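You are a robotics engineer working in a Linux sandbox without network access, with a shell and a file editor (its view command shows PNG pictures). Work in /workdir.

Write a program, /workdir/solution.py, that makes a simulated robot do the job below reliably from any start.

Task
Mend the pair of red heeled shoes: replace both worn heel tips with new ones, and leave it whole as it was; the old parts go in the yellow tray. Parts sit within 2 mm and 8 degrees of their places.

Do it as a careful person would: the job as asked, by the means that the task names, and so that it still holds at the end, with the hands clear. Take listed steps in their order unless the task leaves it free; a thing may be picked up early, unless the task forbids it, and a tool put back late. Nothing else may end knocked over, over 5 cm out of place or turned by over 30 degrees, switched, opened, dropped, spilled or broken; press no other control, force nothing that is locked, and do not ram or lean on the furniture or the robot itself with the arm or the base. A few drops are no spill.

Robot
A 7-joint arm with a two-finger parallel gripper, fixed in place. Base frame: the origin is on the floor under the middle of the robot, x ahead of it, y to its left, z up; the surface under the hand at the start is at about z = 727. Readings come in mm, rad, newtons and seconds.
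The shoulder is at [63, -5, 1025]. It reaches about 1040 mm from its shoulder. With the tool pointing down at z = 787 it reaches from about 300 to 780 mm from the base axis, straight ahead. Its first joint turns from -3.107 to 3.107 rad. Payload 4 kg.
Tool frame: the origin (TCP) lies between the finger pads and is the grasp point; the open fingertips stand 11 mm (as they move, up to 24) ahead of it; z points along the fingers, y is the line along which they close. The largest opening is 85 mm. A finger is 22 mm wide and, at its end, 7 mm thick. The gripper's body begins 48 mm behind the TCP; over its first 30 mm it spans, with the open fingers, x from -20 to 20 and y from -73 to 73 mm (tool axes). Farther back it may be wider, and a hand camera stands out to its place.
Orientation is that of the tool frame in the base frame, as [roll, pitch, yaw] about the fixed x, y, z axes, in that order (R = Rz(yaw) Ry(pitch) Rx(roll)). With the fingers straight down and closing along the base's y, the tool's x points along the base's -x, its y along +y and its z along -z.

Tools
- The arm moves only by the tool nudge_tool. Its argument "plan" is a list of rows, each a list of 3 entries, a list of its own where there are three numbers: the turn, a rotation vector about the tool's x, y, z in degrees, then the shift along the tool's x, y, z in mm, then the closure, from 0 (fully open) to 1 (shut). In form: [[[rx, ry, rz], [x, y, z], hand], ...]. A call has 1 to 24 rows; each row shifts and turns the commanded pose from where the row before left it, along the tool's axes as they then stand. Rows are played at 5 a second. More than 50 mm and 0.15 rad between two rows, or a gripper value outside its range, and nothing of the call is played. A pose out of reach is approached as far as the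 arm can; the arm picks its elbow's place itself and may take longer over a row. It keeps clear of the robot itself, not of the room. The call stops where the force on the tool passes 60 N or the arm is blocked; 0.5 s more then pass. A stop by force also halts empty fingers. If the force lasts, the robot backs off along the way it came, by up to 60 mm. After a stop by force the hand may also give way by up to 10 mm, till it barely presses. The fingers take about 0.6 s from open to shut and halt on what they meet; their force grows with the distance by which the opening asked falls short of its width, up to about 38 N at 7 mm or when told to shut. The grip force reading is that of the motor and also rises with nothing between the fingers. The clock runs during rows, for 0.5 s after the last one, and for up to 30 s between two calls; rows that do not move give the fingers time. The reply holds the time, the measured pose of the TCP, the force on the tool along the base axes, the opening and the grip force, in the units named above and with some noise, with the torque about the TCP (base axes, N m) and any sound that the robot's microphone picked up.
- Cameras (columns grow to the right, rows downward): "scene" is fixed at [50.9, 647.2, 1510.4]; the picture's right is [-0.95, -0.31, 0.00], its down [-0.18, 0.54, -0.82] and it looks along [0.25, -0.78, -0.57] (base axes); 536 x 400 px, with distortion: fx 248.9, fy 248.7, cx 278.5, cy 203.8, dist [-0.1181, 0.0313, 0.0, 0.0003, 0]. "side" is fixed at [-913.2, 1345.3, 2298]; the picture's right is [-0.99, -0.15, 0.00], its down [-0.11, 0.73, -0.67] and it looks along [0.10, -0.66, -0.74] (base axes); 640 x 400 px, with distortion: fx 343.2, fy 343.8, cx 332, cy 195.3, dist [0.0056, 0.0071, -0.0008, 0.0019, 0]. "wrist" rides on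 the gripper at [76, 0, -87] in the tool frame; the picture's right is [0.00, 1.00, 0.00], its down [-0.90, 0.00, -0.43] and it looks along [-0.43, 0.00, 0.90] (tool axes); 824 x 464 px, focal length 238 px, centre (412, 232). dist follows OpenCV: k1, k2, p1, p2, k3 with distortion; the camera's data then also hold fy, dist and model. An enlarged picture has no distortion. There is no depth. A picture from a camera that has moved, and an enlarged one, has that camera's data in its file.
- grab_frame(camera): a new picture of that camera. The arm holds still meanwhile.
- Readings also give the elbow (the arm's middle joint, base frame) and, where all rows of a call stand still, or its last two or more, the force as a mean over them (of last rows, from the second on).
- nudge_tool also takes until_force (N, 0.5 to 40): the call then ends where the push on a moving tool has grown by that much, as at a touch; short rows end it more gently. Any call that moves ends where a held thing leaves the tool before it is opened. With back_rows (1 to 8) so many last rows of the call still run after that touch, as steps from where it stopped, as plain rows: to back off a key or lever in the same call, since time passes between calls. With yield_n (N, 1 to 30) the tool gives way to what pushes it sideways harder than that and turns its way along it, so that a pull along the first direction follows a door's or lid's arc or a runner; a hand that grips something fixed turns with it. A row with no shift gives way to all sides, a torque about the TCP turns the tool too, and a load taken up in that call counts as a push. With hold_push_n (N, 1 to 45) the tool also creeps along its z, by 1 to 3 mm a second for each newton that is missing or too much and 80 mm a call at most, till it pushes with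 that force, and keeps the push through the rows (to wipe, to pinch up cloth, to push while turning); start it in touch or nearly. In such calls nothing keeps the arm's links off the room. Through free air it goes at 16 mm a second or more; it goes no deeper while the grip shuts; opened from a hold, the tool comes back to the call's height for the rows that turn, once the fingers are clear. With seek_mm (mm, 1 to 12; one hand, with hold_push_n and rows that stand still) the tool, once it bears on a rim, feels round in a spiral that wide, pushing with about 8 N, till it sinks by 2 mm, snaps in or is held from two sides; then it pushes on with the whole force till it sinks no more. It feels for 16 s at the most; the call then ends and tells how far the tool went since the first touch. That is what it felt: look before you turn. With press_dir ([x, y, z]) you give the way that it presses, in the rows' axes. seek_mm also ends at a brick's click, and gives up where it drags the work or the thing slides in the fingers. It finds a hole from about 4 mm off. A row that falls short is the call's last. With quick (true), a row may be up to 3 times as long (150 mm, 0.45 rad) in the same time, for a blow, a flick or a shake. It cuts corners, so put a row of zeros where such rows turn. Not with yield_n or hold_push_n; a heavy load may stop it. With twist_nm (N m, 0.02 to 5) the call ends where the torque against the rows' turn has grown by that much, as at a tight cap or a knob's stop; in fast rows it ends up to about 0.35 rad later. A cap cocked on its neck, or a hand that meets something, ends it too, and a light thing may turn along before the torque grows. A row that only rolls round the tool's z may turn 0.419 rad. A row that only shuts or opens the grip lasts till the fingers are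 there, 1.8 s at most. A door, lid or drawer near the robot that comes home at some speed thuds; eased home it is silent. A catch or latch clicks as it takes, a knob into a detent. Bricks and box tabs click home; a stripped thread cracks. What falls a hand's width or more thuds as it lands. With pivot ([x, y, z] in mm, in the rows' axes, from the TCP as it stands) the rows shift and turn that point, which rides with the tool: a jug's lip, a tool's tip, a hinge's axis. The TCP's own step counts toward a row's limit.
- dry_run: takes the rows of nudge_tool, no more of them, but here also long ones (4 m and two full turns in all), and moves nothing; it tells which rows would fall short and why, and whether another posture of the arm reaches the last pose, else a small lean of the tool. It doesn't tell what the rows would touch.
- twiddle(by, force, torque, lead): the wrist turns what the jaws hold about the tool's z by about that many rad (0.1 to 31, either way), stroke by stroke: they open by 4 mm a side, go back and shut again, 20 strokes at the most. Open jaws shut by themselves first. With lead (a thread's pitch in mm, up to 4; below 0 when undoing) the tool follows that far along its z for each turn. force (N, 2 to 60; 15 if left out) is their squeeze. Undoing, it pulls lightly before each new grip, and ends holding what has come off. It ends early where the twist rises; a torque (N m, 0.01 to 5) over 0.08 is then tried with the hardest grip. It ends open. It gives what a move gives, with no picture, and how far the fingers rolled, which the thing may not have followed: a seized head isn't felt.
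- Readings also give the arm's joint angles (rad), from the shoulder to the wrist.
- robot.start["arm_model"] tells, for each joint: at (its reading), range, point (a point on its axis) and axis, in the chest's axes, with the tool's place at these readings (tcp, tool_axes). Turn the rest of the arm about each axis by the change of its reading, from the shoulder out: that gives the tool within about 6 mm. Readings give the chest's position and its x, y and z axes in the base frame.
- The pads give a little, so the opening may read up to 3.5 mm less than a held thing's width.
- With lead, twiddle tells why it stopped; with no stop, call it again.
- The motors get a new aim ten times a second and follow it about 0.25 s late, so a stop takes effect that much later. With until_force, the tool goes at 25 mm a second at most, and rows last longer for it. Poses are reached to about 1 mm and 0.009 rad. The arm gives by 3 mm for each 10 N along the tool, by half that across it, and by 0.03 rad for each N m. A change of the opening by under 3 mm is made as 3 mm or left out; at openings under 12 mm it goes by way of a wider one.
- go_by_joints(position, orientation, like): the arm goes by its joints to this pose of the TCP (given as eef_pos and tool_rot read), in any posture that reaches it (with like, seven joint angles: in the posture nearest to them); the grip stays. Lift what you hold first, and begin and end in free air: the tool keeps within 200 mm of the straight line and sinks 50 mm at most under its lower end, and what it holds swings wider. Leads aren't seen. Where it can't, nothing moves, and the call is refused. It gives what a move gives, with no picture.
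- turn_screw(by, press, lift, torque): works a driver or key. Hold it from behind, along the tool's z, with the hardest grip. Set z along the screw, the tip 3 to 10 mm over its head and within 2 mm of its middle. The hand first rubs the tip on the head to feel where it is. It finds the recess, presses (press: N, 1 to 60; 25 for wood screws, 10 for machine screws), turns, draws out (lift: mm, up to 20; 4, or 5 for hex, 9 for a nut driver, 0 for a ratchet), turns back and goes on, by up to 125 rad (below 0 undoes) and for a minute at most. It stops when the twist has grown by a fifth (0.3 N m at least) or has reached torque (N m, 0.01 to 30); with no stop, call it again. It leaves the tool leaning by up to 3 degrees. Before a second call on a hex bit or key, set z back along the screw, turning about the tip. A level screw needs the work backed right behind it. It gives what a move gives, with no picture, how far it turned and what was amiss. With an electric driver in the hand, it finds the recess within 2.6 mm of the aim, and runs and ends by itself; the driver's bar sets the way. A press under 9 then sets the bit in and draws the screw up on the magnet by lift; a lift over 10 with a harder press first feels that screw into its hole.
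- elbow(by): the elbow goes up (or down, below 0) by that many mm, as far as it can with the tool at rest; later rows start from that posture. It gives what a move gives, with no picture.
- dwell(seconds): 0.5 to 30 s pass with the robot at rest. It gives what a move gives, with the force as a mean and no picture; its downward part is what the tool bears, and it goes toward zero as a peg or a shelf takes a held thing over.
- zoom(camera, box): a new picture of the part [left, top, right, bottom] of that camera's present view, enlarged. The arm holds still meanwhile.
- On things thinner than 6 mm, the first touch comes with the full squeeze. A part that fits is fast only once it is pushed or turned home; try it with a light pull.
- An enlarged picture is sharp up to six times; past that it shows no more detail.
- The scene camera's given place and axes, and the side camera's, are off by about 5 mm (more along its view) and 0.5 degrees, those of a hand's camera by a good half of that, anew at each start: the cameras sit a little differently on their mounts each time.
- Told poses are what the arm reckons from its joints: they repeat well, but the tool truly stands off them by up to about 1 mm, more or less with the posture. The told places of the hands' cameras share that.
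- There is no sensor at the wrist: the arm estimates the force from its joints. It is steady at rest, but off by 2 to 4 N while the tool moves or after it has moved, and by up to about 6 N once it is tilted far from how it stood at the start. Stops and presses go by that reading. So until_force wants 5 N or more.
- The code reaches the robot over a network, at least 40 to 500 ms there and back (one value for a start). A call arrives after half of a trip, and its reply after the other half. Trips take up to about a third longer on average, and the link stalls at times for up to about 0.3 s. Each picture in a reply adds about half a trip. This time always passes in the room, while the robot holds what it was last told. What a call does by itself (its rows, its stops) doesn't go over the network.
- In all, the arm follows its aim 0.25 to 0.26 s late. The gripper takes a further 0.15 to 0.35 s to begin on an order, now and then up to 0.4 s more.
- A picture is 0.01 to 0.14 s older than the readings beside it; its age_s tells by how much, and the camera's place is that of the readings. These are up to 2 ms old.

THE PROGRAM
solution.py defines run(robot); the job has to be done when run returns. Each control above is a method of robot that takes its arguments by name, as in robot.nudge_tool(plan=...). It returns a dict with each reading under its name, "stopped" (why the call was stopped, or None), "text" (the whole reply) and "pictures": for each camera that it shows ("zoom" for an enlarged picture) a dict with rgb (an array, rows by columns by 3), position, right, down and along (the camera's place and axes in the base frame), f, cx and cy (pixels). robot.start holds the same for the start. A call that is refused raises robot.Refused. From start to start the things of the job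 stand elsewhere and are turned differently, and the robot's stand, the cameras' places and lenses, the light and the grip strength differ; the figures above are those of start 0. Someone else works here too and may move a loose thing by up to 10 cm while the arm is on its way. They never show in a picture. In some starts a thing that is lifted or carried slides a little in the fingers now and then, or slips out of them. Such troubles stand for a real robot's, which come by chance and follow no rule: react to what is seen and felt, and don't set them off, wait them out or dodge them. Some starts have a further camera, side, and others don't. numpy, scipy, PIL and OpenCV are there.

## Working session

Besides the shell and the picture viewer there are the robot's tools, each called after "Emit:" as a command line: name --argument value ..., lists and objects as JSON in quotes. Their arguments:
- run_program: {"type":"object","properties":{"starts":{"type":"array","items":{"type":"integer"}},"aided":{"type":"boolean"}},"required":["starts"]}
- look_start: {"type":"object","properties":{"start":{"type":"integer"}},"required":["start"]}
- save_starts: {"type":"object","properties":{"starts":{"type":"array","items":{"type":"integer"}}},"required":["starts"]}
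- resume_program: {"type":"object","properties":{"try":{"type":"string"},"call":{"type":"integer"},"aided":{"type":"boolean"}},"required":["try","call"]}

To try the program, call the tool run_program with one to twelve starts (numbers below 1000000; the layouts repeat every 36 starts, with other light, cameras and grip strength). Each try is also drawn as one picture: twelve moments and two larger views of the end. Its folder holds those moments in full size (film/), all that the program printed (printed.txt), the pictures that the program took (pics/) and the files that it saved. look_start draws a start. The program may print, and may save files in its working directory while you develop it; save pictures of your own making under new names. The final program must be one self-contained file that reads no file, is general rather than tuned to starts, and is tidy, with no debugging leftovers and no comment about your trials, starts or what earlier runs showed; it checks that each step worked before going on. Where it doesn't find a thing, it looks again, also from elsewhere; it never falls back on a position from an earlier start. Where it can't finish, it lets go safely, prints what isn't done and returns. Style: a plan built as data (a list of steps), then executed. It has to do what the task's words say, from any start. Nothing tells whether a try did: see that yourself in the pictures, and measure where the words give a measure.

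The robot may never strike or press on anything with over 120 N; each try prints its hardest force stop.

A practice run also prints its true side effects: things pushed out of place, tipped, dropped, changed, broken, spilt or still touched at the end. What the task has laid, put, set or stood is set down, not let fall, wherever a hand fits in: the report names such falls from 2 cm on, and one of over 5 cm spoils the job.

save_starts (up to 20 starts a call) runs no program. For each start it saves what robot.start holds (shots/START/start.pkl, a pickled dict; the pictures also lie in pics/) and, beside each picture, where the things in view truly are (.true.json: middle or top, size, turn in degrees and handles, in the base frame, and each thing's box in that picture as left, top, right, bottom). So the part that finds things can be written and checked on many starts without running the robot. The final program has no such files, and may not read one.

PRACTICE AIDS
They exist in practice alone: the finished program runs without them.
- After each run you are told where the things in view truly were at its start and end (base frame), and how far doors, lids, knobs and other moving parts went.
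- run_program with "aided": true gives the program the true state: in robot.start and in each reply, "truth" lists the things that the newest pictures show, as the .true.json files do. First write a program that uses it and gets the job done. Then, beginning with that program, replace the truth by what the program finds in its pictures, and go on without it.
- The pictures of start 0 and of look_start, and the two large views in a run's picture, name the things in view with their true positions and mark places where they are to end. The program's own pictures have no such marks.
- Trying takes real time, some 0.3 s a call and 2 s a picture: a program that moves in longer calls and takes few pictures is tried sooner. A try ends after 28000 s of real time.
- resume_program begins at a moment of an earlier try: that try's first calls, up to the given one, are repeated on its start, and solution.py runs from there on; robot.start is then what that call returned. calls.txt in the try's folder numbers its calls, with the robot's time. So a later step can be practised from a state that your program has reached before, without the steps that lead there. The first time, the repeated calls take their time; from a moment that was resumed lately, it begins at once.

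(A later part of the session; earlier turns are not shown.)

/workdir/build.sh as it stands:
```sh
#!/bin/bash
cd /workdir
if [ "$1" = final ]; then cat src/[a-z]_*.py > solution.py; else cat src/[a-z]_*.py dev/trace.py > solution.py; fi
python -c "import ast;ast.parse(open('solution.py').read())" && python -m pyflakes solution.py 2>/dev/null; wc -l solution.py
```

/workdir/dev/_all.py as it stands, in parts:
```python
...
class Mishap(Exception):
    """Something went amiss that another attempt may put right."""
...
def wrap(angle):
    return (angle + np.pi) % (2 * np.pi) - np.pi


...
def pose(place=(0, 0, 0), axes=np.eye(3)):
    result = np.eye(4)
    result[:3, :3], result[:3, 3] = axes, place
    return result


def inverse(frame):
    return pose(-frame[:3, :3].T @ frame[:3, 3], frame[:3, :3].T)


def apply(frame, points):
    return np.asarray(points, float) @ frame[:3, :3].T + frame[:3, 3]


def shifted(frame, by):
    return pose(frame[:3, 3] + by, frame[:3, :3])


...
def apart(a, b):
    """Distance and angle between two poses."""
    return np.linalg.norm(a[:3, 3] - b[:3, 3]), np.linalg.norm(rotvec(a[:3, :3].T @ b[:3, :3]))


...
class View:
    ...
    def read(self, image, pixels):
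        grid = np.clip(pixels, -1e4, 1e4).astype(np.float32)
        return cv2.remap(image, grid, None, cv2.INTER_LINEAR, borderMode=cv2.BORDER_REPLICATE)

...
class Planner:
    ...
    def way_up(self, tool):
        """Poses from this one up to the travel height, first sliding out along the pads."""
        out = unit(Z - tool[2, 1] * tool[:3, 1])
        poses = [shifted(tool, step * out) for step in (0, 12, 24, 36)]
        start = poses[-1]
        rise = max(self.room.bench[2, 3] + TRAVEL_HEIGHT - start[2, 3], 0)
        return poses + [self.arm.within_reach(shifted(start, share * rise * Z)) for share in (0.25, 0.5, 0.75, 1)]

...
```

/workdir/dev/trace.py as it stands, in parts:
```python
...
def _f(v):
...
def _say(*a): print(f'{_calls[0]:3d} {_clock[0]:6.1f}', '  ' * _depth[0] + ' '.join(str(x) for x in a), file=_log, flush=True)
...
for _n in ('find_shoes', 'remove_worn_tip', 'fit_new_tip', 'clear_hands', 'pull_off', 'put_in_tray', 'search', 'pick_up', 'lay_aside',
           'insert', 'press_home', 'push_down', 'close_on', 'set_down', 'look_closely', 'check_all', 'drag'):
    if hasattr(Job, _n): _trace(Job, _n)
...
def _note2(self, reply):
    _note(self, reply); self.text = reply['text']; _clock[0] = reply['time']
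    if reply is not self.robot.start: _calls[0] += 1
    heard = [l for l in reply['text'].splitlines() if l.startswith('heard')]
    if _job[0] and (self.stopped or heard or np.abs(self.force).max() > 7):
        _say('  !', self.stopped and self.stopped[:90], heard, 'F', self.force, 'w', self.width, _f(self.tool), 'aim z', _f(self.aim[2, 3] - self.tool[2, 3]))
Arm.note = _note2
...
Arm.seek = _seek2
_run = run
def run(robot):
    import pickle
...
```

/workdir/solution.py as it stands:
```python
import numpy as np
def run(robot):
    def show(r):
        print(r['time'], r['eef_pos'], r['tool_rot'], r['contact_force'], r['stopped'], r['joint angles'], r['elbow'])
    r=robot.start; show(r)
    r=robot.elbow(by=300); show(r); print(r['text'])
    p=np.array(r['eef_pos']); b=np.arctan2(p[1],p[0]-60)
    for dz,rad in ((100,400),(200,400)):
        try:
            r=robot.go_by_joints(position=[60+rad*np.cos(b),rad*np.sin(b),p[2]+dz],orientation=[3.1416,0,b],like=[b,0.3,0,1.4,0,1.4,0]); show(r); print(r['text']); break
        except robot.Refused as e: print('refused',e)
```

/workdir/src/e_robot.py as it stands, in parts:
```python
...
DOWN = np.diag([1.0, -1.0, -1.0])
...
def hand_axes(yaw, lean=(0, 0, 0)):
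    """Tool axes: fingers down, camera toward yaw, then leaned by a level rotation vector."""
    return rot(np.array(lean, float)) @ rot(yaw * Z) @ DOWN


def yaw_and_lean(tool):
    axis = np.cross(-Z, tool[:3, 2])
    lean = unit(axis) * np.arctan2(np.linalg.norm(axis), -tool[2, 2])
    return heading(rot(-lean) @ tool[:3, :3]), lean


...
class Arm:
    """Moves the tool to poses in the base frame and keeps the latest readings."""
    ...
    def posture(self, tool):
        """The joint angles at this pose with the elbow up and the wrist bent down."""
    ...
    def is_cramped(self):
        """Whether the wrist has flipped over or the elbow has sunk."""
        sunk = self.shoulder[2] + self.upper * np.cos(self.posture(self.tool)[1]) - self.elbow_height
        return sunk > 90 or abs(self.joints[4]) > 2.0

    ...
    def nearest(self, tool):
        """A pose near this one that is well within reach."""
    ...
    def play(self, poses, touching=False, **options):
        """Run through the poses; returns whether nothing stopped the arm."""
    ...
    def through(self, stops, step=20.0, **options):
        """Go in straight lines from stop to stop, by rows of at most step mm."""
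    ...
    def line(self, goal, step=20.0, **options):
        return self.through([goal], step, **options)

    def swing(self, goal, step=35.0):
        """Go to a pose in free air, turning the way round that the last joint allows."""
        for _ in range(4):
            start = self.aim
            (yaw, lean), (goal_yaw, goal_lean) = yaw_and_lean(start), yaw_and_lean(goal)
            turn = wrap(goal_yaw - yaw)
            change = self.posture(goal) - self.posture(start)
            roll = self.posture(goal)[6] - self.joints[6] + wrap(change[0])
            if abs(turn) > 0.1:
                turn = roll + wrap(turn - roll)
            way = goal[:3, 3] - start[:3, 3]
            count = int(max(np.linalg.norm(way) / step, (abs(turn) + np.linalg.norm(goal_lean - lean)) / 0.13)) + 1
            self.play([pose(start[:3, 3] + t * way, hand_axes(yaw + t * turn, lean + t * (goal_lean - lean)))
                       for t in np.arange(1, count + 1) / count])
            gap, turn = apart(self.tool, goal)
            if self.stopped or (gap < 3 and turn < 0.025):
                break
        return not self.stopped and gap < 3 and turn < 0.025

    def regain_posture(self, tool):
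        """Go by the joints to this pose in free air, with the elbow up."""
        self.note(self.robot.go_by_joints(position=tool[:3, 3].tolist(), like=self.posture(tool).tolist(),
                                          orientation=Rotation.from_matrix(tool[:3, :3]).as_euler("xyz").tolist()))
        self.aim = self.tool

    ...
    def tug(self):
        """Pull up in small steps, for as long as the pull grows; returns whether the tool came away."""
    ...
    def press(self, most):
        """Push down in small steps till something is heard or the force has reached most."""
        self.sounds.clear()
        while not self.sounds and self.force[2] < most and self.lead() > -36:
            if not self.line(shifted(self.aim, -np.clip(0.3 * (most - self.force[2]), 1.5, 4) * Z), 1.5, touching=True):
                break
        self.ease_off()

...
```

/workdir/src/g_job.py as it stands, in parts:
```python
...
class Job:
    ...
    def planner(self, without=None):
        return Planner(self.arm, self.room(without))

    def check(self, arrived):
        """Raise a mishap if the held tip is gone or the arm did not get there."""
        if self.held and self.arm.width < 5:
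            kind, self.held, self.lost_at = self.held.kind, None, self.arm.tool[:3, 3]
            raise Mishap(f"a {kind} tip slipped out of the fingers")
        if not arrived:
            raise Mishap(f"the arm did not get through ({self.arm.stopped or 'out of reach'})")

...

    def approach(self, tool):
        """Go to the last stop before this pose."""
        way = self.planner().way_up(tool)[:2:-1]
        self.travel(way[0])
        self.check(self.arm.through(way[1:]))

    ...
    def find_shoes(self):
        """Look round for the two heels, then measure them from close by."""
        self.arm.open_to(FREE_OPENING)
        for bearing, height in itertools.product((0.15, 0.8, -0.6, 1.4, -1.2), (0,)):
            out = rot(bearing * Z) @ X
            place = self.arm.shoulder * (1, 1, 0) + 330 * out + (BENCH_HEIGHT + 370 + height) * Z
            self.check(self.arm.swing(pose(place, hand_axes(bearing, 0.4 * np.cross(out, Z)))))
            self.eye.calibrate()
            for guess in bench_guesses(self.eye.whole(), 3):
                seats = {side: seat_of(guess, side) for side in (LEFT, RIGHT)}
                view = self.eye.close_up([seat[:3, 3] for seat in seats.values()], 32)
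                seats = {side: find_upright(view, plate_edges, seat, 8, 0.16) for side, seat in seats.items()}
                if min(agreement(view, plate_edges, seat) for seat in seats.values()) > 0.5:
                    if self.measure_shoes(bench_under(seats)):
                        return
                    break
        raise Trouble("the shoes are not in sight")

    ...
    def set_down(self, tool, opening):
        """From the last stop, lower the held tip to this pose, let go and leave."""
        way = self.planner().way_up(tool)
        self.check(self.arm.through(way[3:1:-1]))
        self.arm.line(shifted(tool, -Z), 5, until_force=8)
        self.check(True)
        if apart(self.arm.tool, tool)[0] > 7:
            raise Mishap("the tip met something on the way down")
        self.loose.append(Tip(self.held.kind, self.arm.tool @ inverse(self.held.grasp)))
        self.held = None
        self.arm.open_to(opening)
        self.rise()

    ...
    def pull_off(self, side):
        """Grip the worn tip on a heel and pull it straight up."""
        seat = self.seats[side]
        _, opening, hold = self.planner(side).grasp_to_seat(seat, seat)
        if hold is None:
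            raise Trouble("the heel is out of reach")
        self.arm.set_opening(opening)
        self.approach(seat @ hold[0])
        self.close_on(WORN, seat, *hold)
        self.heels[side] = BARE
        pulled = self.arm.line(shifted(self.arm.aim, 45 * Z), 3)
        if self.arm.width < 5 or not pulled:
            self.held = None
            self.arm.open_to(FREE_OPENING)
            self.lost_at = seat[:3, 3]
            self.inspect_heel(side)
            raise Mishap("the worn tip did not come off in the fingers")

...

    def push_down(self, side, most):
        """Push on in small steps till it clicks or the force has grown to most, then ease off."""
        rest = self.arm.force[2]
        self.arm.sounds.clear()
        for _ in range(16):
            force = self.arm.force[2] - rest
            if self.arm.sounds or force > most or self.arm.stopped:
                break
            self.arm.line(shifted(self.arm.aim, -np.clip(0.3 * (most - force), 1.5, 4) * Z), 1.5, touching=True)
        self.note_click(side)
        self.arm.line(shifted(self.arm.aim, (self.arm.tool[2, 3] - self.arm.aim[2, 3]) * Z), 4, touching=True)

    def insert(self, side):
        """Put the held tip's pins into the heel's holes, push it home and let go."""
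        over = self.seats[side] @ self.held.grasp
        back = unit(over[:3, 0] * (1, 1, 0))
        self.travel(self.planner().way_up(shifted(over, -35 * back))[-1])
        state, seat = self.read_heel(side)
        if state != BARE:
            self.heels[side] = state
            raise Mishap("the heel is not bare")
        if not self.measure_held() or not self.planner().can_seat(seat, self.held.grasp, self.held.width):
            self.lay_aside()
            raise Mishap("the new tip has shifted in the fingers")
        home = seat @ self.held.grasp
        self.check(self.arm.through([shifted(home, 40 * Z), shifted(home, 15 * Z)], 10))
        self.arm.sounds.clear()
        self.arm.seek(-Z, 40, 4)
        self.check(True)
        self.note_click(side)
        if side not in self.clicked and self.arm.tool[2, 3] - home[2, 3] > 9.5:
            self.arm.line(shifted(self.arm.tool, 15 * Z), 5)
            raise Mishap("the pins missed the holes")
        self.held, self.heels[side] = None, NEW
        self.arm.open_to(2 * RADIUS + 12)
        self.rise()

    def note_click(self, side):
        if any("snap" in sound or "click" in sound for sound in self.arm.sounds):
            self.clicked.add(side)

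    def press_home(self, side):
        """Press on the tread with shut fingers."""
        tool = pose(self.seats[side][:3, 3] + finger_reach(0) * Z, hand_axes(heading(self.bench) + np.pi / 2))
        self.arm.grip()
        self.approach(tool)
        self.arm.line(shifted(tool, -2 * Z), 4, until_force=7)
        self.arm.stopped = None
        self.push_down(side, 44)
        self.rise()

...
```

```bash
cd /workdir && python - <<'E'
p='src/e_robot.py'; s=open(p).read()
a=s.index('    def swing('); b=s.index('    def regain_posture(')
s=s[:a]+'''    def turn_to(self, goal):
        """The turn about the vertical that leads to this pose, the way round that the last joint allows."""
        turn = wrap(yaw_and_lean(goal)[0] - yaw_and_lean(self.aim)[0])
        now, then = self.posture(self.aim), self.posture(goal)
        ends_at = self.joints[6] + turn - wrap(then[0] - now[0])
        ends_at += wrap(then[6] - ends_at)
        return turn if abs(ends_at) < 3.2 else turn + then[6] - ends_at

    def swing(self, goal, step=35.0):
        """Go to a pose in free air; returns whether the tool got there."""
        for _ in range(3):
            start, turn = self.aim, self.turn_to(goal)
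            (yaw, lean), (_, goal_lean) = yaw_and_lean(start), yaw_and_lean(goal)
            way = goal[:3, 3] - start[:3, 3]
            count = int(max(np.linalg.norm(way) / step, (abs(turn) + np.linalg.norm(goal_lean - lean)) / 0.13)) + 1
            if not self.play([pose(start[:3, 3] + t * way, hand_axes(yaw + t * turn, lean + t * (goal_lean - lean)))
                              for t in np.arange(1, count + 1) / count]):
                return False
            gap, turn = apart(self.tool, goal)
            if gap < 3 and turn < 0.025:
                return True
        return False

'''+s[b:]
open(p,'w').write(s)

p='src/g_job.py'; s=open(p).read()
a=s.index('    def check(self'); b=s.index('    def approach(')
s=s[:a]+'''    def check_grip(self):
        if self.held and self.arm.width < 5:
            kind, self.held, self.lost_at = self.held.kind, None, self.arm.tool[:3, 3]
            raise Mishap(f"a {kind} tip slipped out of the fingers")

    def check(self, arrived):
        """Raise a mishap if the held tip is gone or the arm did not get there."""
        self.check_grip()
        if not arrived:
            raise Mishap(f"the arm did not get through ({self.arm.stopped or 'out of reach'})")

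    def rise(self):
        if self.arm.tool[2, 3] < self.bench[2, 3] + TRAVEL_HEIGHT - 10:
            self.check(self.arm.through(self.planner().way_up(self.arm.tool)[1:]))

    def off_the_wall(self, tool):
        """The pose, drawn back to where the hand has room to turn."""
        excess = apply(inverse(self.bench), tool[:3, 3])[0] - 60
        return self.arm.nearest(shifted(tool, -max(excess, 0) * self.bench[:3, 0]))

    def travel(self, goal):
        """Go over everything to a pose at travel height."""
        self.rise()
        if self.arm.is_cramped():
            self.stretch()
        if abs(self.arm.turn_to(goal)) > 0.3:
            for stop in (self.off_the_wall(self.arm.tool), self.off_the_wall(goal)):
                if apart(stop, self.arm.tool)[0] > 5 or apart(stop, self.arm.tool)[1] > 0.3:
                    self.check(self.arm.swing(stop))
        if apart(goal, self.arm.tool)[0] > 3 or apart(goal, self.arm.tool)[1] > 0.025:
            self.check(self.arm.swing(goal))

    def stretch(self):
        """High up and away from the bench, bring the arm back into its usual posture."""
        bearing = self.arm.posture(self.bench @ pose(axes=DOWN))[0]
        place = self.arm.shoulder * (1, 1, 0) + 380 * rot(bearing * Z) @ X + (self.bench[2, 3] + 340) * Z
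        self.check(self.arm.line(pose(place, self.arm.aim[:3, :3])))
        self.arm.regain_posture(pose(place, hand_axes(bearing)))
        self.check(not self.arm.stopped)

'''+s[b:]
s=s.replace('''        for bearing, height in itertools.product((0.15, 0.8, -0.6, 1.4, -1.2), (0,)):''','''        for bearing in (0.15, 0.8, -0.6, 1.4, -1.2):''')
s=s.replace('(BENCH_HEIGHT + 370 + height)','(BENCH_HEIGHT + 370)')
s=s.replace('self.check(True)','self.check_grip()')
s=s.replace('''        self.heels[side] = BARE
        pulled = self.arm.line(shifted(self.arm.aim, 45 * Z), 3)
        if self.arm.width < 5 or not pulled:
''','''        self.heels[side] = BARE
        if not self.arm.tug() or self.arm.width < 5:
''')
a=s.index('    def push_down('); b=s.index('    def insert(')
s=s[:a]+s[b:]
s=s.replace('''        self.arm.stopped = None
        self.push_down(side, 44)
''','''        self.arm.press(50)
        self.note_click(side)
''')
open(p,'w').write(s)

p='dev/trace.py'; s=open(p).read()
s=s.replace("'check_all', 'drag'","'check_all', 'drag', 'stretch'")
s=s.replace("_run = run\n","""_tug = Arm.tug; _peak = [0]
def _tug2(self):
    _peak[0] = 0; _hot[0] = 1; q = np.array(self.joints); d = np.linalg.norm((self.tool[:3, 3] - self.shoulder)[:2])
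    r = _tug(self); _hot[0] = 0; _say('TUG', r, 'peak', _peak[0], 'dist', round(d), str(q.round(2).tolist())); return r
Arm.tug = _tug2
_run = run
""")
s=s.replace("    if _job[0] and (self.stopped or heard or np.abs(self.force).max() > 7):","    _peak[0] = max(_peak[0], -self.force[2])\n    if _job[0] and (self.stopped or heard or 'out of reach' in self.text or np.abs(self.force).max() > 7):")
s=s.replace("'aim z', _f(self.aim[2, 3] - self.tool[2, 3]))","'aim z', _f(self.aim[2, 3] - self.tool[2, 3]), 'SHORT ' + str(self.joints) if 'out of reach' in self.text else '')")
open(p,'w').write(s)
E
./build.sh
```

```text
1614 solution.py
```

Emit:
run_program --starts '[14,15,16,17,18,19,20,21,22,23,24,25]'

```text
start 14: the program ran to its end; ended at 204 s after 124 calls; force stops 0; side effects: ht tip1 is still touched; picture: runs/017_start14/film.png
truly, at the start (base frame, mm): black heel tip middle [598.0, 368.0, 745.0], turned -75.0 degrees; black heel tip middle [546.0, 51.0, 745.0], turned 39.0 degrees; worn heel tip middle [615.0, 72.0, 874.0], turned 3.0 degrees; worn heel tip middle [609.0, 176.0, 874.0], turned 3.0 degrees; scrap top [646.0, -75.0, 738.0], turned -87.0 degrees; yellow tray middle [646.0, -75.0, 748.0], turned -87.0 degrees
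truly, at the end (base frame, mm): black heel tip middle [610.0, 176.0, 874.0], turned 3.0 degrees; black heel tip middle [541.0, 142.0, 930.0], turned 8.0 degrees; worn heel tip middle [674.0, -74.0, 749.0], turned 3.0 degrees; worn heel tip middle [614.0, -77.0, 749.0], turned 3.0 degrees; scrap top [646.0, -75.0, 738.0], turned -87.0 degrees; yellow tray middle [646.0, -75.0, 748.0], turned -87.0 degrees; blue centre cleat middle [539.0, 437.0, 753.0], turned -87.0 degrees; short orange stud middle [536.0, 483.0, 754.0], turned -87.0 degrees; short orange stud middle [534.0, 529.0, 754.0], turned -87.0 degrees
Trying again: the tip is no longer where it lay.
Not done: fit a new tip on the right heel (there is no room to lay the tip down).
Not done: take the hand clear (there is no room to lay the tip down).

start 15: the program ran to its end; ended at 183 s after 129 calls; force stops 0; side effects: none; picture: runs/017_start15/film.png
truly, at the start (base frame, mm): black heel tip middle [487.0, 156.0, 735.0], turned 114.0 degrees; black heel tip middle [604.0, 320.0, 736.0], turned -90.0 degrees; worn heel tip middle [574.0, 58.0, 864.0], turned 2.0 degrees; worn heel tip middle [571.0, 162.0, 864.0], turned 2.0 degrees; scrap top [602.0, -89.0, 728.0], turned -88.0 degrees; blue centre cleat middle [505.0, 425.0, 743.0], turned -88.0 degrees
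truly, at the end (base frame, mm): black heel tip middle [575.0, 59.0, 864.0], turned 2.0 degrees; black heel tip middle [571.0, 162.0, 864.0], turned 2.0 degrees; worn heel tip middle [630.0, -89.0, 739.0], turned 2.0 degrees; worn heel tip middle [572.0, -91.0, 739.0], turned 1.0 degrees; scrap top [602.0, -88.0, 728.0], turned -88.0 degrees; yellow tray middle [602.0, -88.0, 738.0], turned -88.0 degrees; blue centre cleat middle [505.0, 425.0, 743.0], turned -88.0 degrees; short orange stud middle [504.0, 471.0, 744.0], turned -88.0 degrees
Both heels have new tips, and the worn ones are in the yellow tray.

start 16: the program ran to its end; ended at 199 s after 120 calls; force stops 0; side effects: none; picture: runs/017_start16/film.png
truly, at the start (base frame, mm): black heel tip middle [695.0, 135.0, 744.0], turned 53.0 degrees; black heel tip middle [596.0, 228.0, 744.0], turned -168.0 degrees; worn heel tip middle [539.0, -69.0, 873.0], turned -6.0 degrees; worn heel tip middle [550.0, 35.0, 873.0], turned -6.0 degrees; scrap top [545.0, -218.0, 737.0], turned -96.0 degrees; yellow tray middle [545.0, -218.0, 747.0], turned -96.0 degrees
truly, at the end (base frame, mm): black heel tip middle [540.0, -69.0, 873.0], turned -6.0 degrees; black heel tip middle [551.0, 35.0, 873.0], turned -6.0 degrees; worn heel tip middle [570.0, -220.0, 748.0], turned -6.0 degrees; worn heel tip middle [515.0, -214.0, 748.0], turned -6.0 degrees; scrap top [545.0, -218.0, 737.0], turned -96.0 degrees; yellow tray middle [545.0, -218.0, 747.0], turned -96.0 degrees; blue centre cleat middle [524.0, 304.0, 752.0], turned -96.0 degrees; short orange stud middle [528.0, 350.0, 753.0], turned -96.0 degrees
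Both heels have new tips, and the worn ones are in the yellow tray.

start 17: the program ran to its end; ended at 300 s after 231 calls; force stops 0; side effects: none; picture: runs/017_start17/film.png
truly, at the start (base frame, mm): black heel tip middle [471.0, 276.0, 746.0], turned -8.0 degrees; black heel tip middle [437.0, 509.0, 747.0], turned -10.0 degrees; worn heel tip middle [616.0, 309.0, 876.0], turned 83.0 degrees; worn heel tip middle [513.0, 322.0, 876.0], turned 83.0 degrees; scrap top [765.0, 314.0, 740.0], turned -7.0 degrees; blue centre cleat middle [243.0, 298.0, 755.0], turned -7.0 degrees
truly, at the end (base frame, mm): black heel tip middle [513.0, 322.0, 877.0], turned 83.0 degrees; black heel tip middle [437.0, 509.0, 747.0], turned -10.0 degrees; worn heel tip middle [616.0, 310.0, 877.0], turned 83.0 degrees; worn heel tip middle [768.0, 278.0, 750.0], turned 173.0 degrees; scrap top [766.0, 314.0, 740.0], turned -7.0 degrees; yellow tray middle [766.0, 314.0, 750.0], turned -7.0 degrees; blue centre cleat middle [243.0, 298.0, 755.0], turned -7.0 degrees; short orange stud middle [197.0, 304.0, 756.0], turned -7.0 degrees
Trying again: the worn tip did not come off in the fingers.
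Trying again: the worn tip did not come off in the fingers.
Trying again: the worn tip did not come off in the fingers.
Trying again: the worn tip did not come off in the fingers.
Trying again: the worn tip did not come off in the fingers.
Trying again: the worn tip did not come off in the fingers.
Trying again: the worn tip did not come off in the fingers.
Trying again: the worn tip did not come off in the fingers.
Not done: move the right worn tip to the tray (the worn tip did not come off in the fingers).
Not done: fit a new tip on the right heel (the worn tip is still on the heel).

start 18: the program ran to its end; ended at 220 s after 134 calls; force stops 0; side effects: none; picture: runs/017_start18/film.png
truly, at the start (base frame, mm): black heel tip middle [588.0, 143.0, 735.0], turned 162.0 degrees; black heel tip middle [561.0, -88.0, 735.0], turned -130.0 degrees; worn heel tip middle [632.0, -109.0, 864.0], turned -7.0 degrees; worn heel tip middle [644.0, -5.0, 864.0], turned -7.0 degrees; scrap top [637.0, -258.0, 729.0], turned -97.0 degrees; yellow tray middle [637.0, -258.0, 739.0], turned -97.0 degrees
truly, at the end (base frame, mm): black heel tip middle [644.0, -5.0, 864.0], turned -7.0 degrees; black heel tip middle [632.0, -109.0, 864.0], turned -7.0 degrees; worn heel tip middle [666.0, -261.0, 739.0], turned -6.0 degrees; worn heel tip middle [607.0, -255.0, 739.0], turned -6.0 degrees; scrap top [637.0, -258.0, 729.0], turned -97.0 degrees; yellow tray middle [637.0, -258.0, 739.0], turned -97.0 degrees; blue centre cleat middle [619.0, 264.0, 743.0], turned -97.0 degrees; short orange stud middle [624.0, 310.0, 745.0], turned -97.0 degrees
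Both heels have new tips, and the worn ones are in the yellow tray.

start 19: the program ran to its end; ended at 188 s after 123 calls; force stops 0; side effects: none; picture: runs/017_start19/film.png
truly, at the start (base frame, mm): black heel tip middle [575.0, 340.0, 734.0], turned -144.0 degrees; black heel tip middle [504.0, 311.0, 734.0], turned -83.0 degrees; worn heel tip middle [558.0, 13.0, 864.0], turned 2.0 degrees; worn heel tip middle [554.0, 117.0, 864.0], turned 2.0 degrees; scrap top [586.0, -134.0, 728.0], turned -88.0 degrees; yellow tray middle [586.0, -134.0, 738.0], turned -88.0 degrees
truly, at the end (base frame, mm): black heel tip middle [554.0, 117.0, 864.0], turned 2.0 degrees; black heel tip middle [558.0, 13.0, 865.0], turned 2.0 degrees; worn heel tip middle [615.0, -134.0, 738.0], turned 2.0 degrees; worn heel tip middle [555.0, -137.0, 738.0], turned 2.0 degrees; scrap top [586.0, -134.0, 728.0], turned -88.0 degrees; yellow tray middle [586.0, -134.0, 738.0], turned -88.0 degrees; blue centre cleat middle [488.0, 380.0, 742.0], turned -88.0 degrees; short orange stud middle [486.0, 426.0, 744.0], turned -88.0 degrees
Both heels have new tips, and the worn ones are in the yellow tray.

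start 20: the program ran to its end; ended at 196 s after 125 calls; force stops 0; side effects: none; picture: runs/017_start20/film.png
truly, at the start (base frame, mm): black heel tip middle [547.0, 173.0, 745.0], turned 172.0 degrees; black heel tip middle [529.0, 3.0, 745.0], turned 75.0 degrees; worn heel tip middle [602.0, 0.0, 875.0], turned 2.0 degrees; worn heel tip middle [598.0, 104.0, 875.0], turned 2.0 degrees; scrap top [629.0, -147.0, 739.0], turned -88.0 degrees; blue centre cleat middle [533.0, 366.0, 753.0], turned -88.0 degrees; short orange stud middle [531.0, 412.0, 755.0], turned -88.0 degrees; short orange stud middle [529.0, 458.0, 755.0], turned -88.0 degrees; short orange stud middle [528.0, 504.0, 755.0], turned -88.0 degrees; short orange stud middle [526.0, 550.0, 755.0], turned -88.0 degrees
truly, at the end (base frame, mm): black heel tip middle [598.0, 104.0, 875.0], turned 2.0 degrees; black heel tip middle [602.0, 0.0, 875.0], turned 2.0 degrees; worn heel tip middle [658.0, -146.0, 749.0], turned 2.0 degrees; worn heel tip middle [598.0, -150.0, 749.0], turned 2.0 degrees; scrap top [629.0, -147.0, 739.0], turned -88.0 degrees; yellow tray middle [629.0, -147.0, 749.0], turned -88.0 degrees; blue centre cleat middle [533.0, 366.0, 753.0], turned -88.0 degrees; short orange stud middle [531.0, 412.0, 755.0], turned -88.0 degrees
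Both heels have new tips, and the worn ones are in the yellow tray.

start 21: the program ran to its end; ended at 142 s after 100 calls; force stops 0; side effects: none; picture: runs/017_start21/film.png
truly, at the start (base frame, mm): black heel tip middle [693.0, 211.0, 735.0], turned -28.0 degrees; black heel tip middle [659.0, 82.0, 734.0], turned 72.0 degrees; worn heel tip middle [627.0, -97.0, 864.0], turned -4.0 degrees; worn heel tip middle [633.0, 7.0, 864.0], turned -4.0 degrees; scrap top [639.0, -246.0, 728.0], turned -94.0 degrees
truly, at the end (base frame, mm): black heel tip middle [634.0, 7.0, 864.0], turned -4.0 degrees; black heel tip middle [659.0, 82.0, 734.0], turned 72.0 degrees; worn heel tip middle [669.0, -247.0, 739.0], turned -4.0 degrees; worn heel tip middle [608.0, -243.0, 739.0], turned -4.0 degrees; scrap top [639.0, -246.0, 728.0], turned -94.0 degrees; yellow tray middle [639.0, -246.0, 738.0], turned -94.0 degrees; blue centre cleat middle [595.0, 275.0, 743.0], turned -94.0 degrees; short orange stud middle [598.0, 321.0, 744.0], turned -94.0 degrees
Not done: fit a new tip on the right heel (the fingers have no room round the new tip).

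start 22: the program ran to its end; ended at 256 s after 166 calls; force stops 0; side effects: none; picture: runs/017_start22/film.png
truly, at the start (base frame, mm): black heel tip middle [580.0, 353.0, 736.0], turned -143.0 degrees; black heel tip middle [494.0, 116.0, 735.0], turned 112.0 degrees; worn heel tip middle [606.0, 92.0, 866.0], turned 49.0 degrees; worn heel tip middle [528.0, 161.0, 866.0], turned 49.0 degrees; scrap top [732.0, 11.0, 730.0], turned -41.0 degrees; blue centre cleat middle [293.0, 295.0, 744.0], turned -41.0 degrees; short orange stud middle [258.0, 325.0, 746.0], turned -41.0 degrees
truly, at the end (base frame, mm): black heel tip middle [606.0, 93.0, 866.0], turned 49.0 degrees; black heel tip middle [528.0, 161.0, 866.0], turned 49.0 degrees; worn heel tip middle [747.0, 35.0, 739.0], turned 48.0 degrees; worn heel tip middle [710.0, -17.0, 740.0], turned 49.0 degrees; scrap top [732.0, 11.0, 730.0], turned -41.0 degrees; yellow tray middle [732.0, 11.0, 740.0], turned -41.0 degrees; blue centre cleat middle [293.0, 295.0, 744.0], turned -41.0 degrees; short orange stud middle [258.0, 325.0, 746.0], turned -41.0 degrees
Both heels have new tips, and the worn ones are in the yellow tray.

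start 23: the program ran to its end; ended at 285 s after 196 calls; force stops 0; side effects: none; picture: runs/017_start23/film.png
truly, at the start (base frame, mm): black heel tip middle [326.0, 380.0, 748.0], turned -3.0 degrees; black heel tip middle [239.0, 419.0, 751.0], turned 134.0 degrees; worn heel tip middle [409.0, 222.0, 879.0], turned 44.0 degrees; worn heel tip middle [337.0, 297.0, 879.0], turned 44.0 degrees; scrap top [528.0, 131.0, 743.0], turned -46.0 degrees; blue centre cleat middle [113.0, 450.0, 757.0], turned -46.0 degrees; short orange stud middle [81.0, 483.0, 759.0], turned -46.0 degrees; short orange stud middle [49.0, 516.0, 759.0], turned -46.0 degrees; short orange stud middle [17.0, 549.0, 759.0], turned -46.0 degrees; short orange stud middle [-15.0, 582.0, 759.0], turned -46.0 degrees
truly, at the end (base frame, mm): black heel tip middle [326.0, 380.0, 748.0], turned -3.0 degrees; black heel tip middle [337.0, 298.0, 879.0], turned 44.0 degrees; worn heel tip middle [545.0, 155.0, 753.0], turned -46.0 degrees; worn heel tip middle [502.0, 106.0, 753.0], turned 44.0 degrees; scrap top [528.0, 131.0, 743.0], turned -46.0 degrees; yellow tray middle [528.0, 131.0, 753.0], turned -46.0 degrees; blue centre cleat middle [113.0, 450.0, 757.0], turned -46.0 degrees; short orange stud middle [81.0, 483.0, 759.0], turned -46.0 degrees
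Not done: fit a new tip on the right heel (no loose new tip is in sight).

start 24: the program ran to its end; ended at 246 s after 160 calls; force stops 0; side effects: none; picture: runs/017_start24/film.png
truly, at the start (base frame, mm): black heel tip middle [471.0, 459.0, 745.0], turned -158.0 degrees; black heel tip middle [537.0, 518.0, 745.0], turned 96.0 degrees; worn heel tip middle [547.0, 167.0, 875.0], turned 7.0 degrees; worn heel tip middle [535.0, 271.0, 875.0], turned 7.0 degrees; scrap top [587.0, 23.0, 739.0], turned -83.0 degrees; yellow tray middle [587.0, 23.0, 749.0], turned -83.0 degrees
truly, at the end (base frame, mm): black heel tip middle [535.0, 271.0, 875.0], turned 7.0 degrees; black heel tip middle [548.0, 167.0, 875.0], turned 7.0 degrees; worn heel tip middle [615.0, 24.0, 749.0], turned 7.0 degrees; worn heel tip middle [556.0, 18.0, 749.0], turned 7.0 degrees; scrap top [587.0, 23.0, 739.0], turned -83.0 degrees; yellow tray middle [587.0, 23.0, 749.0], turned -83.0 degrees; blue centre cleat middle [449.0, 527.0, 754.0], turned -83.0 degrees; short orange stud middle [443.0, 573.0, 755.0], turned -83.0 degrees
Trying again: the worn tip did not come off in the fingers.
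Trying again: the tip is no longer where it lay.
Both heels have new tips, and the worn ones are in the yellow tray.

start 25: the program ran to its end; ended at 207 s after 150 calls; force stops 0; side effects: none; picture: runs/017_start25/film.png
truly, at the start (base frame, mm): black heel tip middle [512.0, -113.0, 750.0], turned -159.0 degrees; black heel tip middle [532.0, 48.0, 749.0], turned -33.0 degrees; worn heel tip middle [577.0, -106.0, 880.0], turned -5.0 degrees; worn heel tip middle [586.0, -2.0, 880.0], turned -5.0 degrees; scrap top [587.0, -255.0, 744.0], turned -95.0 degrees
truly, at the end (base frame, mm): black heel tip middle [578.0, -106.0, 880.0], turned -5.0 degrees; black heel tip middle [586.0, -2.0, 880.0], turned -5.0 degrees; worn heel tip middle [615.0, -257.0, 754.0], turned -5.0 degrees; worn heel tip middle [556.0, -252.0, 754.0], turned -5.0 degrees; scrap top [587.0, -255.0, 744.0], turned -95.0 degrees; yellow tray middle [587.0, -255.0, 754.0], turned -95.0 degrees; blue centre cleat middle [553.0, 267.0, 758.0], turned -95.0 degrees; short orange stud middle [557.0, 312.0, 760.0], turned -95.0 degrees
Both heels have new tips, and the worn ones are in the yellow tray.
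```

```bash
cd /workdir && grep TUG runs/017_*/log.txt | cut -c6-150; grep -c SHORT runs/017_*/log.txt; grep stretch runs/017_*/log.txt; sed -n '/fit_new_tip -1/,$p' runs/017_start14/log.txt | cut -c1-170
```

```text
017_start14/log.txt: 27   37.9     TUG True peak 13.8 dist 580 [0.35, 0.76, 0.09, 1.21, -0.06, 1.18, -0.2]
017_start14/log.txt: 54   78.6     TUG True peak 17.7 dist 563 [0.18, 0.72, 0.1, 1.28, -0.07, 1.14, -0.01]
017_start15/log.txt: 34   38.7     TUG True peak 25.1 dist 540 [0.19, 0.69, -0.2, 1.4, 0.15, 1.07, -0.38]
017_start15/log.txt: 64   74.7     TUG True peak 18.0 dist 521 [-0.0, 0.66, -0.2, 1.46, 0.14, 1.04, -0.19]
017_start16/log.txt: 26   35.9     TUG True peak 13.6 dist 494 [0.32, 0.59, 0.4, 1.58, -0.26, 1.03, 0.04]
017_start16/log.txt: 52   74.1     TUG True peak 14.6 dist 486 [0.12, 0.58, 0.41, 1.61, -0.27, 1.01, 0.27]
017_start17/log.txt: 28   31.2     TUG True peak 15.1 dist 556 [0.74, 0.7, 0.23, 1.32, -0.16, 1.14, -0.62]
017_start17/log.txt: 59   70.5     TUG False peak 16.7 dist 637 [0.57, 0.9, 0.17, 0.9, -0.14, 1.34, -0.55]
017_start17/log.txt: 79   95.1     TUG False peak 19.2 dist 636 [0.58, 0.91, 0.18, 0.91, -0.14, 1.34, -0.55]
017_start17/log.txt:100  121.2     TUG False peak 17.8 dist 637 [0.58, 0.9, 0.19, 0.91, -0.14, 1.34, -0.55]
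017_start17/log.txt:120  146.2     TUG False peak 16.5 dist 636 [0.58, 0.9, 0.2, 0.91, -0.16, 1.34, -0.55]
017_start17/log.txt:140  171.9     TUG False peak 16.3 dist 636 [0.57, 0.91, 0.17, 0.9, -0.13, 1.35, -0.55]
017_start17/log.txt:161  198.6     TUG False peak 17.5 dist 637 [0.56, 0.9, 0.15, 0.9, -0.12, 1.34, -0.56]
017_start17/log.txt:181  223.6     TUG False peak 16.0 dist 636 [0.57, 0.9, 0.16, 0.91, -0.13, 1.34, -0.56]
017_start17/log.txt:201  249.3     TUG False peak 18.7 dist 637 [0.56, 0.9, 0.14, 0.9, -0.11, 1.34, -0.56]
017_start18/log.txt: 29   35.8     TUG True peak 18.4 dist 588 [-0.1, 0.8, -0.18, 1.18, 0.14, 1.18, -0.19]
017_start18/log.txt: 56   74.1     TUG True peak 17.2 dist 586 [-0.27, 0.79, -0.17, 1.19, 0.13, 1.16, -0.01]
017_start19/log.txt: 32   39.6     TUG True peak 19.8 dist 510 [-0.12, 0.7, -0.59, 1.5, 0.42, 1.06, -0.52]
017_start19/log.txt: 58   76.6     TUG True peak 19.6 dist 501 [-0.33, 0.68, -0.59, 1.54, 0.41, 1.04, -0.32]
017_start20/log.txt: 29   34.2     TUG True peak 18.1 dist 550 [0.37, 0.7, 0.32, 1.35, -0.23, 1.13, 0.02]
017_start20/log.txt: 57   71.6     TUG True peak 21.7 dist 545 [0.18, 0.69, 0.32, 1.37, -0.22, 1.12, 0.21]
017_start21/log.txt: 26   33.0     TUG True peak 13.1 dist 577 [-0.08, 0.77, -0.16, 1.24, 0.12, 1.14, -0.16]
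017_start21/log.txt: 54   69.0     TUG True peak 17.3 dist 578 [-0.25, 0.77, -0.15, 1.22, 0.12, 1.16, 0.02]
017_start22/log.txt: 27   28.8     TUG True peak 14.7 dist 498 [-0.0, 0.67, -0.55, 1.54, 0.38, 1.04, 0.2]
017_start22/log.txt: 54   60.7     TUG True peak 17.8 dist 557 [-0.1, 0.78, -0.51, 1.31, 0.38, 1.15, 0.41]
017_start23/log.txt: 28   38.7     TUG True peak 22.2 dist 409 [1.0, 0.4, 0.24, 1.86, -0.13, 0.9, 0.08]
017_start23/log.txt: 55   80.0     TUG True peak 22.9 dist 413 [0.55, 0.41, -0.02, 1.83, 0.0, 0.9, 1.77]
017_start24/log.txt: 33   43.7     TUG True peak 24.7 dist 549 [0.18, 0.78, -0.63, 1.32, 0.46, 1.18, -0.73]
017_start24/log.txt: 65   86.4     TUG False peak 23.4 dist 519 [-0.04, 0.72, -0.64, 1.45, 0.45, 1.12, -0.56]
017_start24/log.txt: 81  106.5     TUG True peak 15.2 dist 518 [-0.04, 0.72, -0.65, 1.45, 0.45, 1.12, -0.56]
017_start25/log.txt: 33   35.3     TUG True peak 25.9 dist 530 [0.09, 0.64, 0.17, 1.42, -0.11, 1.08, 0.01]
017_start25/log.txt: 60   66.8     TUG True peak 16.4 dist 532 [-0.09, 0.64, 0.2, 1.42, -0.13, 1.09, 0.23]
runs/017_start14/log.txt:0
runs/017_start15/log.txt:0
runs/017_start16/log.txt:0
runs/017_start17/log.txt:0
runs/017_start18/log.txt:0
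runs/017_start19/log.txt:0
runs/017_start20/log.txt:0
runs/017_start21/log.txt:0
runs/017_start22/log.txt:0
runs/017_start23/log.txt:0
runs/017_start24/log.txt:0
runs/017_start25/log.txt:0
 93  145.0 fit_new_tip -1
 93  145.0   search new
 96  147.4         find_tip <[-51.  321.5   6. ] [168.  21.  99.]> agree 0.46 tone 4.61
 96  147.4     examine new [-58. 326.  14.] -> None
 99  151.5         find_tip <[-70.2 -68.8  19.3] [ 1.  1. 36.]> agree 0.97 tone 4.04
 99  151.5     examine new [-74. -66.  14.] -> Tip(new,<[-70.2 -68.8  19.3] [ 1.  1. 36.]>)
 99  151.5     look_closely Tip(new,<[-70.2 -68.8  19.3] [ 1.  1. 36.]>)
102  154.5           find_tip <[-70.3 -68.6  19.9] [-2.  1. 36.]> agree 0.97 tone 4.04
102  154.5       examine new [-70.2 -68.8  19.3] -> Tip(new,<[-70.3 -68.6  19.9] [-2.  1. 36.]>)
102  154.5     look_closely -> Tip(new,<[-70.3 -68.6  19.9] [-2.  1. 36.]>)
102  154.5   search -> Tip(new,<[-70.3 -68.6  19.9] [-2.  1. 36.]>)
102  154.5   pick_up Tip(new,<[-70.3 -68.6  19.9] [-2.  1. 36.]>) fn
102  154.5     grasp_to_seat 3.24 46.00 [-3.1  0.  15.1] lean 15 yaw 180 w 34 0.1s
105  163.9         find_tip <[-59.7 -75.6  22. ] [-17.  30. -22.]> agree 0.40 tone 3.13
105  163.9     examine new [-70.3 -68.7  15.4] -> None
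## Trying again: the tip is no longer where it lay.
105  163.9 fit_new_tip -1
105  163.9   search new
109  173.0         find_tip <[-68.6  21.    2.6] [173.  -4.   5.]> agree 0.85 tone 4.01
109  173.0     examine new [-64.  14.  14.] -> Tip(new,<[-68.6  21.    2.6] [173.  -4.   5.]>)
109  173.0     look_closely Tip(new,<[-68.6  21.    2.6] [173.  -4.   5.]>)
112  176.0           find_tip <[-69.2  21.6  -1.5] [175.  -1.   5.]> agree 0.97 tone 4.17
112  176.0       examine new [-68.6  21.    2.6] -> Tip(new,<[-69.2  21.6  -1.5] [175.  -1.   5.]>)
112  176.0     look_closely -> Tip(new,<[-69.2  21.6  -1.5] [175.  -1.   5.]>)
112  176.0   search -> Tip(new,<[-69.2  21.6  -1.5] [175.  -1.   5.]>)
112  176.0   pick_up Tip(new,<[-69.2  21.6  -1.5] [175.  -1.   5.]>) fn
112  176.0     grasp_to_seat inf None None 0.0s
112  176.0     grasp_to_move 35.14 46.00 [ -0.8   0.  -30.6] lean 165 yaw 0 w 34 1.3s
116  189.5         find_tip <[-68.8  22.5  -0.5] [-180.   -1.    5.]> agree 0.86 tone 3.95
116  189.5     examine new [-69.3  22.1   3. ] -> Tip(new,<[-68.8  22.5  -0.5] [-180.   -1.    5.]>)
116  189.5     close_on new <[-68.8  22.5  -0.5] [-180.   -1.    5.]> <[-619.5  -89.3 -765. ] [  0. -15. 177.]> 34.00
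119  195.9       held [ 7.6 -0.2 30.2] [ -0.  165.1  -0.2] w 32.4
121  198.7         find_held moved (0.97, 0.02) agree 0.86
121  198.7     measure_held -> True
121  198.7       held [ 6.9  0.1 30.9] [  1.4 165.2   0.5] w 32.4
121  198.7   lay_aside
123  202.5         find_held moved (0.28, 0.01) agree 0.87
123  202.5     measure_held -> True
123  202.5       held [ 6.8  0.1 31.1] [  1.2 165.1   1.2] w 32.4
123  202.5     place_on_bench inf None None 0.1s
123  202.5 clear_hands
123  202.5   lay_aside
124  202.5         find_held moved (0.05, 0.00) agree 0.86
124  202.5     measure_held -> True
124  202.5       held [ 6.8  0.  31.1] [  1.3 165.1   1.5] w 32.4
124  202.5     place_on_bench inf None None 0.1s
## Not done: fit a new tip on the right heel (there is no room to lay the tip down).
Not done: take the hand clear (there is no room to lay the tip down).
```

```bash
cd /workdir && sed -n '/fit_new_tip -1/,$p' runs/017_start23/log.txt | grep -v "^.*examine.*None" | cut -c1-120 | head -50; sed -n '/remove_worn_tip 1/,/fit_new_tip/p' runs/017_start24/log.txt | grep -v 'None \[\] F' | cut -c1-170
```

```text
 94  148.1 fit_new_tip -1
 94  148.1   search new
 99  153.6         find_tip <[ -25.3 -196.    17. ] [ -39.   -5. -172.]> agree 0.50 tone 3.99
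106  166.4         find_tip <[ 36.  122.7   9.5] [ 102.  -17. -130.]> agree 0.56 tone 3.53
113  177.6         find_tip <[ 30.5 136.2  12.6] [117.  -3.  -1.]> agree 0.64 tone 4.17
114  177.6         find_tip <[  39.7 -141.3   14.8] [-139.  -57.   43.]> agree 0.60 tone 3.37
117  183.0         find_tip <[  52.5 -211.6   17.3] [161.  85.  69.]> agree 0.39 tone 3.85
118  183.0         find_tip <[ -15.6 -203.6   17.6] [-159.   31.    7.]> agree 0.61 tone 4.98
119  183.0         find_tip <[  50.3 -251.4   19.6] [-65. -29. -13.]> agree 0.63 tone 3.38
122  192.6         find_tip <[  3.4 196.1  21.3] [ -43.   20. -160.]> agree 0.61 tone 3.85
127  200.1         find_tip <[-37.1 435.3  17.8] [-115.  -30.  -77.]> agree 0.50 tone 4.48
128  200.1         find_tip <[-35.4 386.5  22.7] [-68. -16.  83.]> agree 0.60 tone 4.09
129  200.1         find_tip <[-57.9 311.1   3.5] [168. -11. -84.]> agree 0.56 tone 4.67
130  200.1         find_tip <[-35.4 298.1  17.8] [108. -42.  89.]> agree 0.50 tone 4.13
133  206.5         find_tip <[ -38.4 -195.1   12.4] [ 96. -11. -91.]> agree 0.57 tone 3.44
134  206.5         find_tip <[ -44.  -168.9   19.2] [-85. -14. -91.]> agree 0.54 tone 3.98
135  206.5         find_tip <[-47.9 -16.1  13.7] [ 95.  -9. -91.]> agree 0.53 tone 4.82
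136  206.5         find_tip <[ -41.9 -207.2   19.8] [-85. -16. -92.]> agree 0.50 tone 3.83
137  206.5         find_tip <[-42.4 -76.4  15.7] [-85.   4. -90.]> agree 0.53 tone 3.96
142  217.6         find_tip <[ 124.5 -106.    12.2] [-122.  -53. -154.]> agree 0.48 tone 4.10
145  222.7         find_tip <[ 35.6 122.2   8.9] [ 102.  -18. -133.]> agree 0.57 tone 3.54
146  222.7         find_tip <[-57.8  -7.3  15.1] [ 35. -35. -22.]> agree 0.43 tone 4.16
147  222.7         find_tip <[-43.3 -46.6  21. ] [-91. -26. -90.]> agree 0.48 tone 4.15
150  229.7         find_tip <[  45.1 -194.7   13.1] [152.   3. -91.]> agree 0.29 tone 5.05
151  229.7         find_tip <[-41.  -23.4  15.8] [-39.  -2.  -1.]> agree 0.40 tone 4.23
152  229.7         find_tip <[ -41.9 -175.7   13.1] [-91. -58. -89.]> agree 0.40 tone 4.22
153  229.7         find_tip <[ -41.9 -198.    13.8] [-91. -66. -89.]> agree 0.41 tone 4.14
156  235.8         find_tip <[  51.8 -195.6   14.3] [180.  -5. -89.]> agree 0.90 tone 5.01
159  239.3         find_tip <[ 29.8 135.5  14.2] [117.  -2.  -1.]> agree 0.64 tone 4.29
160  239.3         find_tip <[  27.8 -149.    19.5] [66. -1.  0.]> agree 0.67 tone 3.41
160  239.3     examine new [  30. -140.   14.] -> Tip(new,<[  27.8 -149.    19.5] [66. -1.  0.]>)
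160  239.3     look_closely Tip(new,<[  27.8 -149.    19.5] [66. -1.  0.]>)
163  244.3           find_tip <[  23.8 -144.9   19.7] [-92.  10. 180.]> agree 0.55 tone 4.24
164  244.3         find_tip <[ -14.8 -204.6   12.3] [145.   5.  -2.]> agree 0.77 tone 4.97
165  244.3         find_tip <[  53.5 -197.5   12.3] [-156.  -12.  -90.]> agree 0.83 tone 5.04
166  244.3         find_tip <[ -47.9 -196.8    9.8] [-143.  -67.  -40.]> agree 0.41 tone 4.19
169  250.7         find_tip <[ -15.8 -203.6   16.5] [-169.   30.    3.]> agree 0.54 tone 5.06
170  250.7         find_tip <[  52.8 -215.7   11.3] [-124.  -32. -160.]> agree 0.52 tone 4.55
171  250.7         find_tip <[  51.4 -260.3   16.7] [-115.  -32. -166.]> agree 0.63 tone 3.93
172  250.7         find_tip <[  -0.1 -250.5   17.6] [-67. -21.  -8.]> agree 0.58 tone 3.50
173  250.7         find_tip <[ -57.1 -449.9   11.5] [-61. -56. 155.]> agree 0.54 tone 3.90
174  250.7         find_tip <[  -9.8 -449.2   14.4] [75.  1. -0.]> agree 0.65 tone 3.95
175  250.7         find_tip <[  81.4 -449.1   15.6] [-71. -35. 169.]> agree 0.57 tone 3.96
176  250.7         find_tip <[  48.2 -448.8   16.1] [-72. -34. 169.]> agree 0.58 tone 3.97
177  250.7         find_tip <[ 141.8 -450.7   12.8] [-64. -48. 158.]> agree 0.53 tone 4.20
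178  250.7         find_tip <[  40.7 -448.9   15.7] [75. -2.  1.]> agree 0.60 tone 3.96
179  250.7         find_tip <[ 123.6 -449.4   14.5] [-64. -54. 158.]> agree 0.56 tone 3.96
180  250.7         find_tip <[ -18.1 -112.5   17.2] [-34. -37. -41.]> agree 0.52 tone 3.67
181  250.7         find_tip <[ 116.9 -448.7   16.9] [ 74. -16.   4.]> agree 0.60 tone 3.93
182  250.7         find_tip <[  82.2 -108.7   15.8] [-43. -26. -30.]> agree 0.40 tone 4.08
 15   21.5 remove_worn_tip 1
 15   21.5   pull_off 1
 15   21.5     grasp_to_seat 0.00 46.00 [ 3.   0.  15.9] lean 0 yaw 0 w 34 0.0s
 17   26.5     close_on worn <[ -0.   52.  149.8] [0. 0. 0.]> <[-560.5 -151.9 -719.4] [180.   0.  -7.]> 34.00
 20   31.2       held [-3.   1.1 16.1] [-0.2  0.   0.1] w 33.9
 33   43.7       ! None ['heard: pop'] F [-0.5 -1.1 -0.7] w 33.9 <[  2.9  52.  185.5] [-180.    0.   -0.]> aim z -0.54 
 33   43.7     TUG True peak 24.7 dist 549 [0.18, 0.78, -0.63, 1.32, 0.46, 1.18, -0.73]
 33   43.7   put_in_tray
 36   48.3     locate_tray -> view
 36   48.3       tray <[  22. -200.    0.] [0. 0. 0.]>
 37   48.3         find_held moved (2.20, 0.14) agree 0.82
 37   48.3     measure_held -> True
 37   48.3       held [-1.7 -0.1 14.9] [ 0.2 -8.1 -0.4] w 33.9
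 37   48.3     place_in_tray 0.00 45.90 <[  -8.  -200.9   41. ] [180.   0.   0.]> 0.0s
 40   53.5     set_down <[  -8.  -200.9   41. ] [180.   0.   0.]> 45.90
 46   63.2     locate_tray -> view
 46   63.2       tray <[  20. -200.    0.] [0. 0. 0.]>
 47   63.2         find_tip <[  -9.8 -202.5   21. ] [ 5.  5. -0.]> agree 0.96 tone 4.93
 47   63.2     examine worn [  -6. -200.   14.] -> Tip(worn,<[  -9.8 -202.5   21. ] [ 5.  5. -0.]>)
 47   63.2   count_in_tray -> 1
 47   63.2 remove_worn_tip -1
 47   63.2   pull_off -1
 47   63.2     grasp_to_seat 0.00 46.00 [ 3.   0.  15.9] lean 0 yaw 0 w 34 0.1s
 49   68.3     close_on worn <[ -0.  -52.  149.8] [0. 0. 0.]> <[-560.5 -151.9 -719.4] [180.   0.  -7.]> 34.00
 52   73.3       held [-3.4  1.1 16.1] [-0.1  0.1  0. ] w 33.9
 65   86.4     TUG False peak 23.4 dist 519 [-0.04, 0.72, -0.64, 1.45, 0.45, 1.12, -0.56]
 69   91.5     read_heel -1 -> (worn, <[ -0.  -52.  149.8] [0. 0. 0.]>)
## Trying again: the worn tip did not come off in the fingers.
 69   91.5 remove_worn_tip -1
 69   91.5   pull_off -1
 69   91.5     grasp_to_seat 0.00 46.00 [ 3.   0.  15.9] lean 0 yaw 0 w 34 0.1s
 71   94.8     close_on worn <[ -0.  -52.  149.8] [0. 0. 0.]> <[-560.5 -151.9 -719.4] [180.   0.  -7.]> 34.00
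 74   99.7       held [-3.3  0.9 16.3] [-0.3 -0.  -0.1] w 33.9
 81  106.5       ! None ['heard: pop'] F [-1.4  1.8 -0.2] w 33.9 <[  2.8 -51.2 173.7] [-180.   -0.    0.]> aim z 2.26 
 81  106.5     TUG True peak 15.2 dist 518 [-0.04, 0.72, -0.65, 1.45, 0.45, 1.12, -0.56]
 81  106.5   put_in_tray
 84  110.4     locate_tray -> view
 84  110.4       tray <[  22. -202.    0.] [0. 0. 0.]>
 85  110.4         find_held moved (5.87, 0.13) agree 0.87
 85  110.4     measure_held -> True
 85  110.4       held [-2.5  0.  10.6] [ 0.6 -7.6 -0.8] w 33.9
 85  110.4     place_in_tray 0.00 45.90 <[  52.9 -202.7   36.7] [180.   0.   0.]> 0.0s
 88  115.9     set_down <[  52.9 -202.7   36.7] [180.   0.   0.]> 45.90
 94  126.3     locate_tray -> view
 94  126.3       tray <[  22. -200.    0.] [0. 0. 0.]>
 95  126.3         find_tip <[  50.7 -203.3   20.9] [-1.  2. -1.]> agree 0.96 tone 4.97
 95  126.3     examine worn [  50. -202.   14.] -> Tip(worn,<[  50.7 -203.3   20.9] [-1.  2. -1.]>)
 96  126.3         find_tip <[ -10.3 -203.1    9.8] [171.  -3.   0.]> agree 0.91 tone 4.93
 96  126.3     examine worn [  -6. -202.   14.] -> Tip(worn,<[ -10.3 -203.1    9.8] [171.  -3.   0.]>)
 96  126.3   count_in_tray -> 2
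 96  126.3 fit_new_tip 1
```

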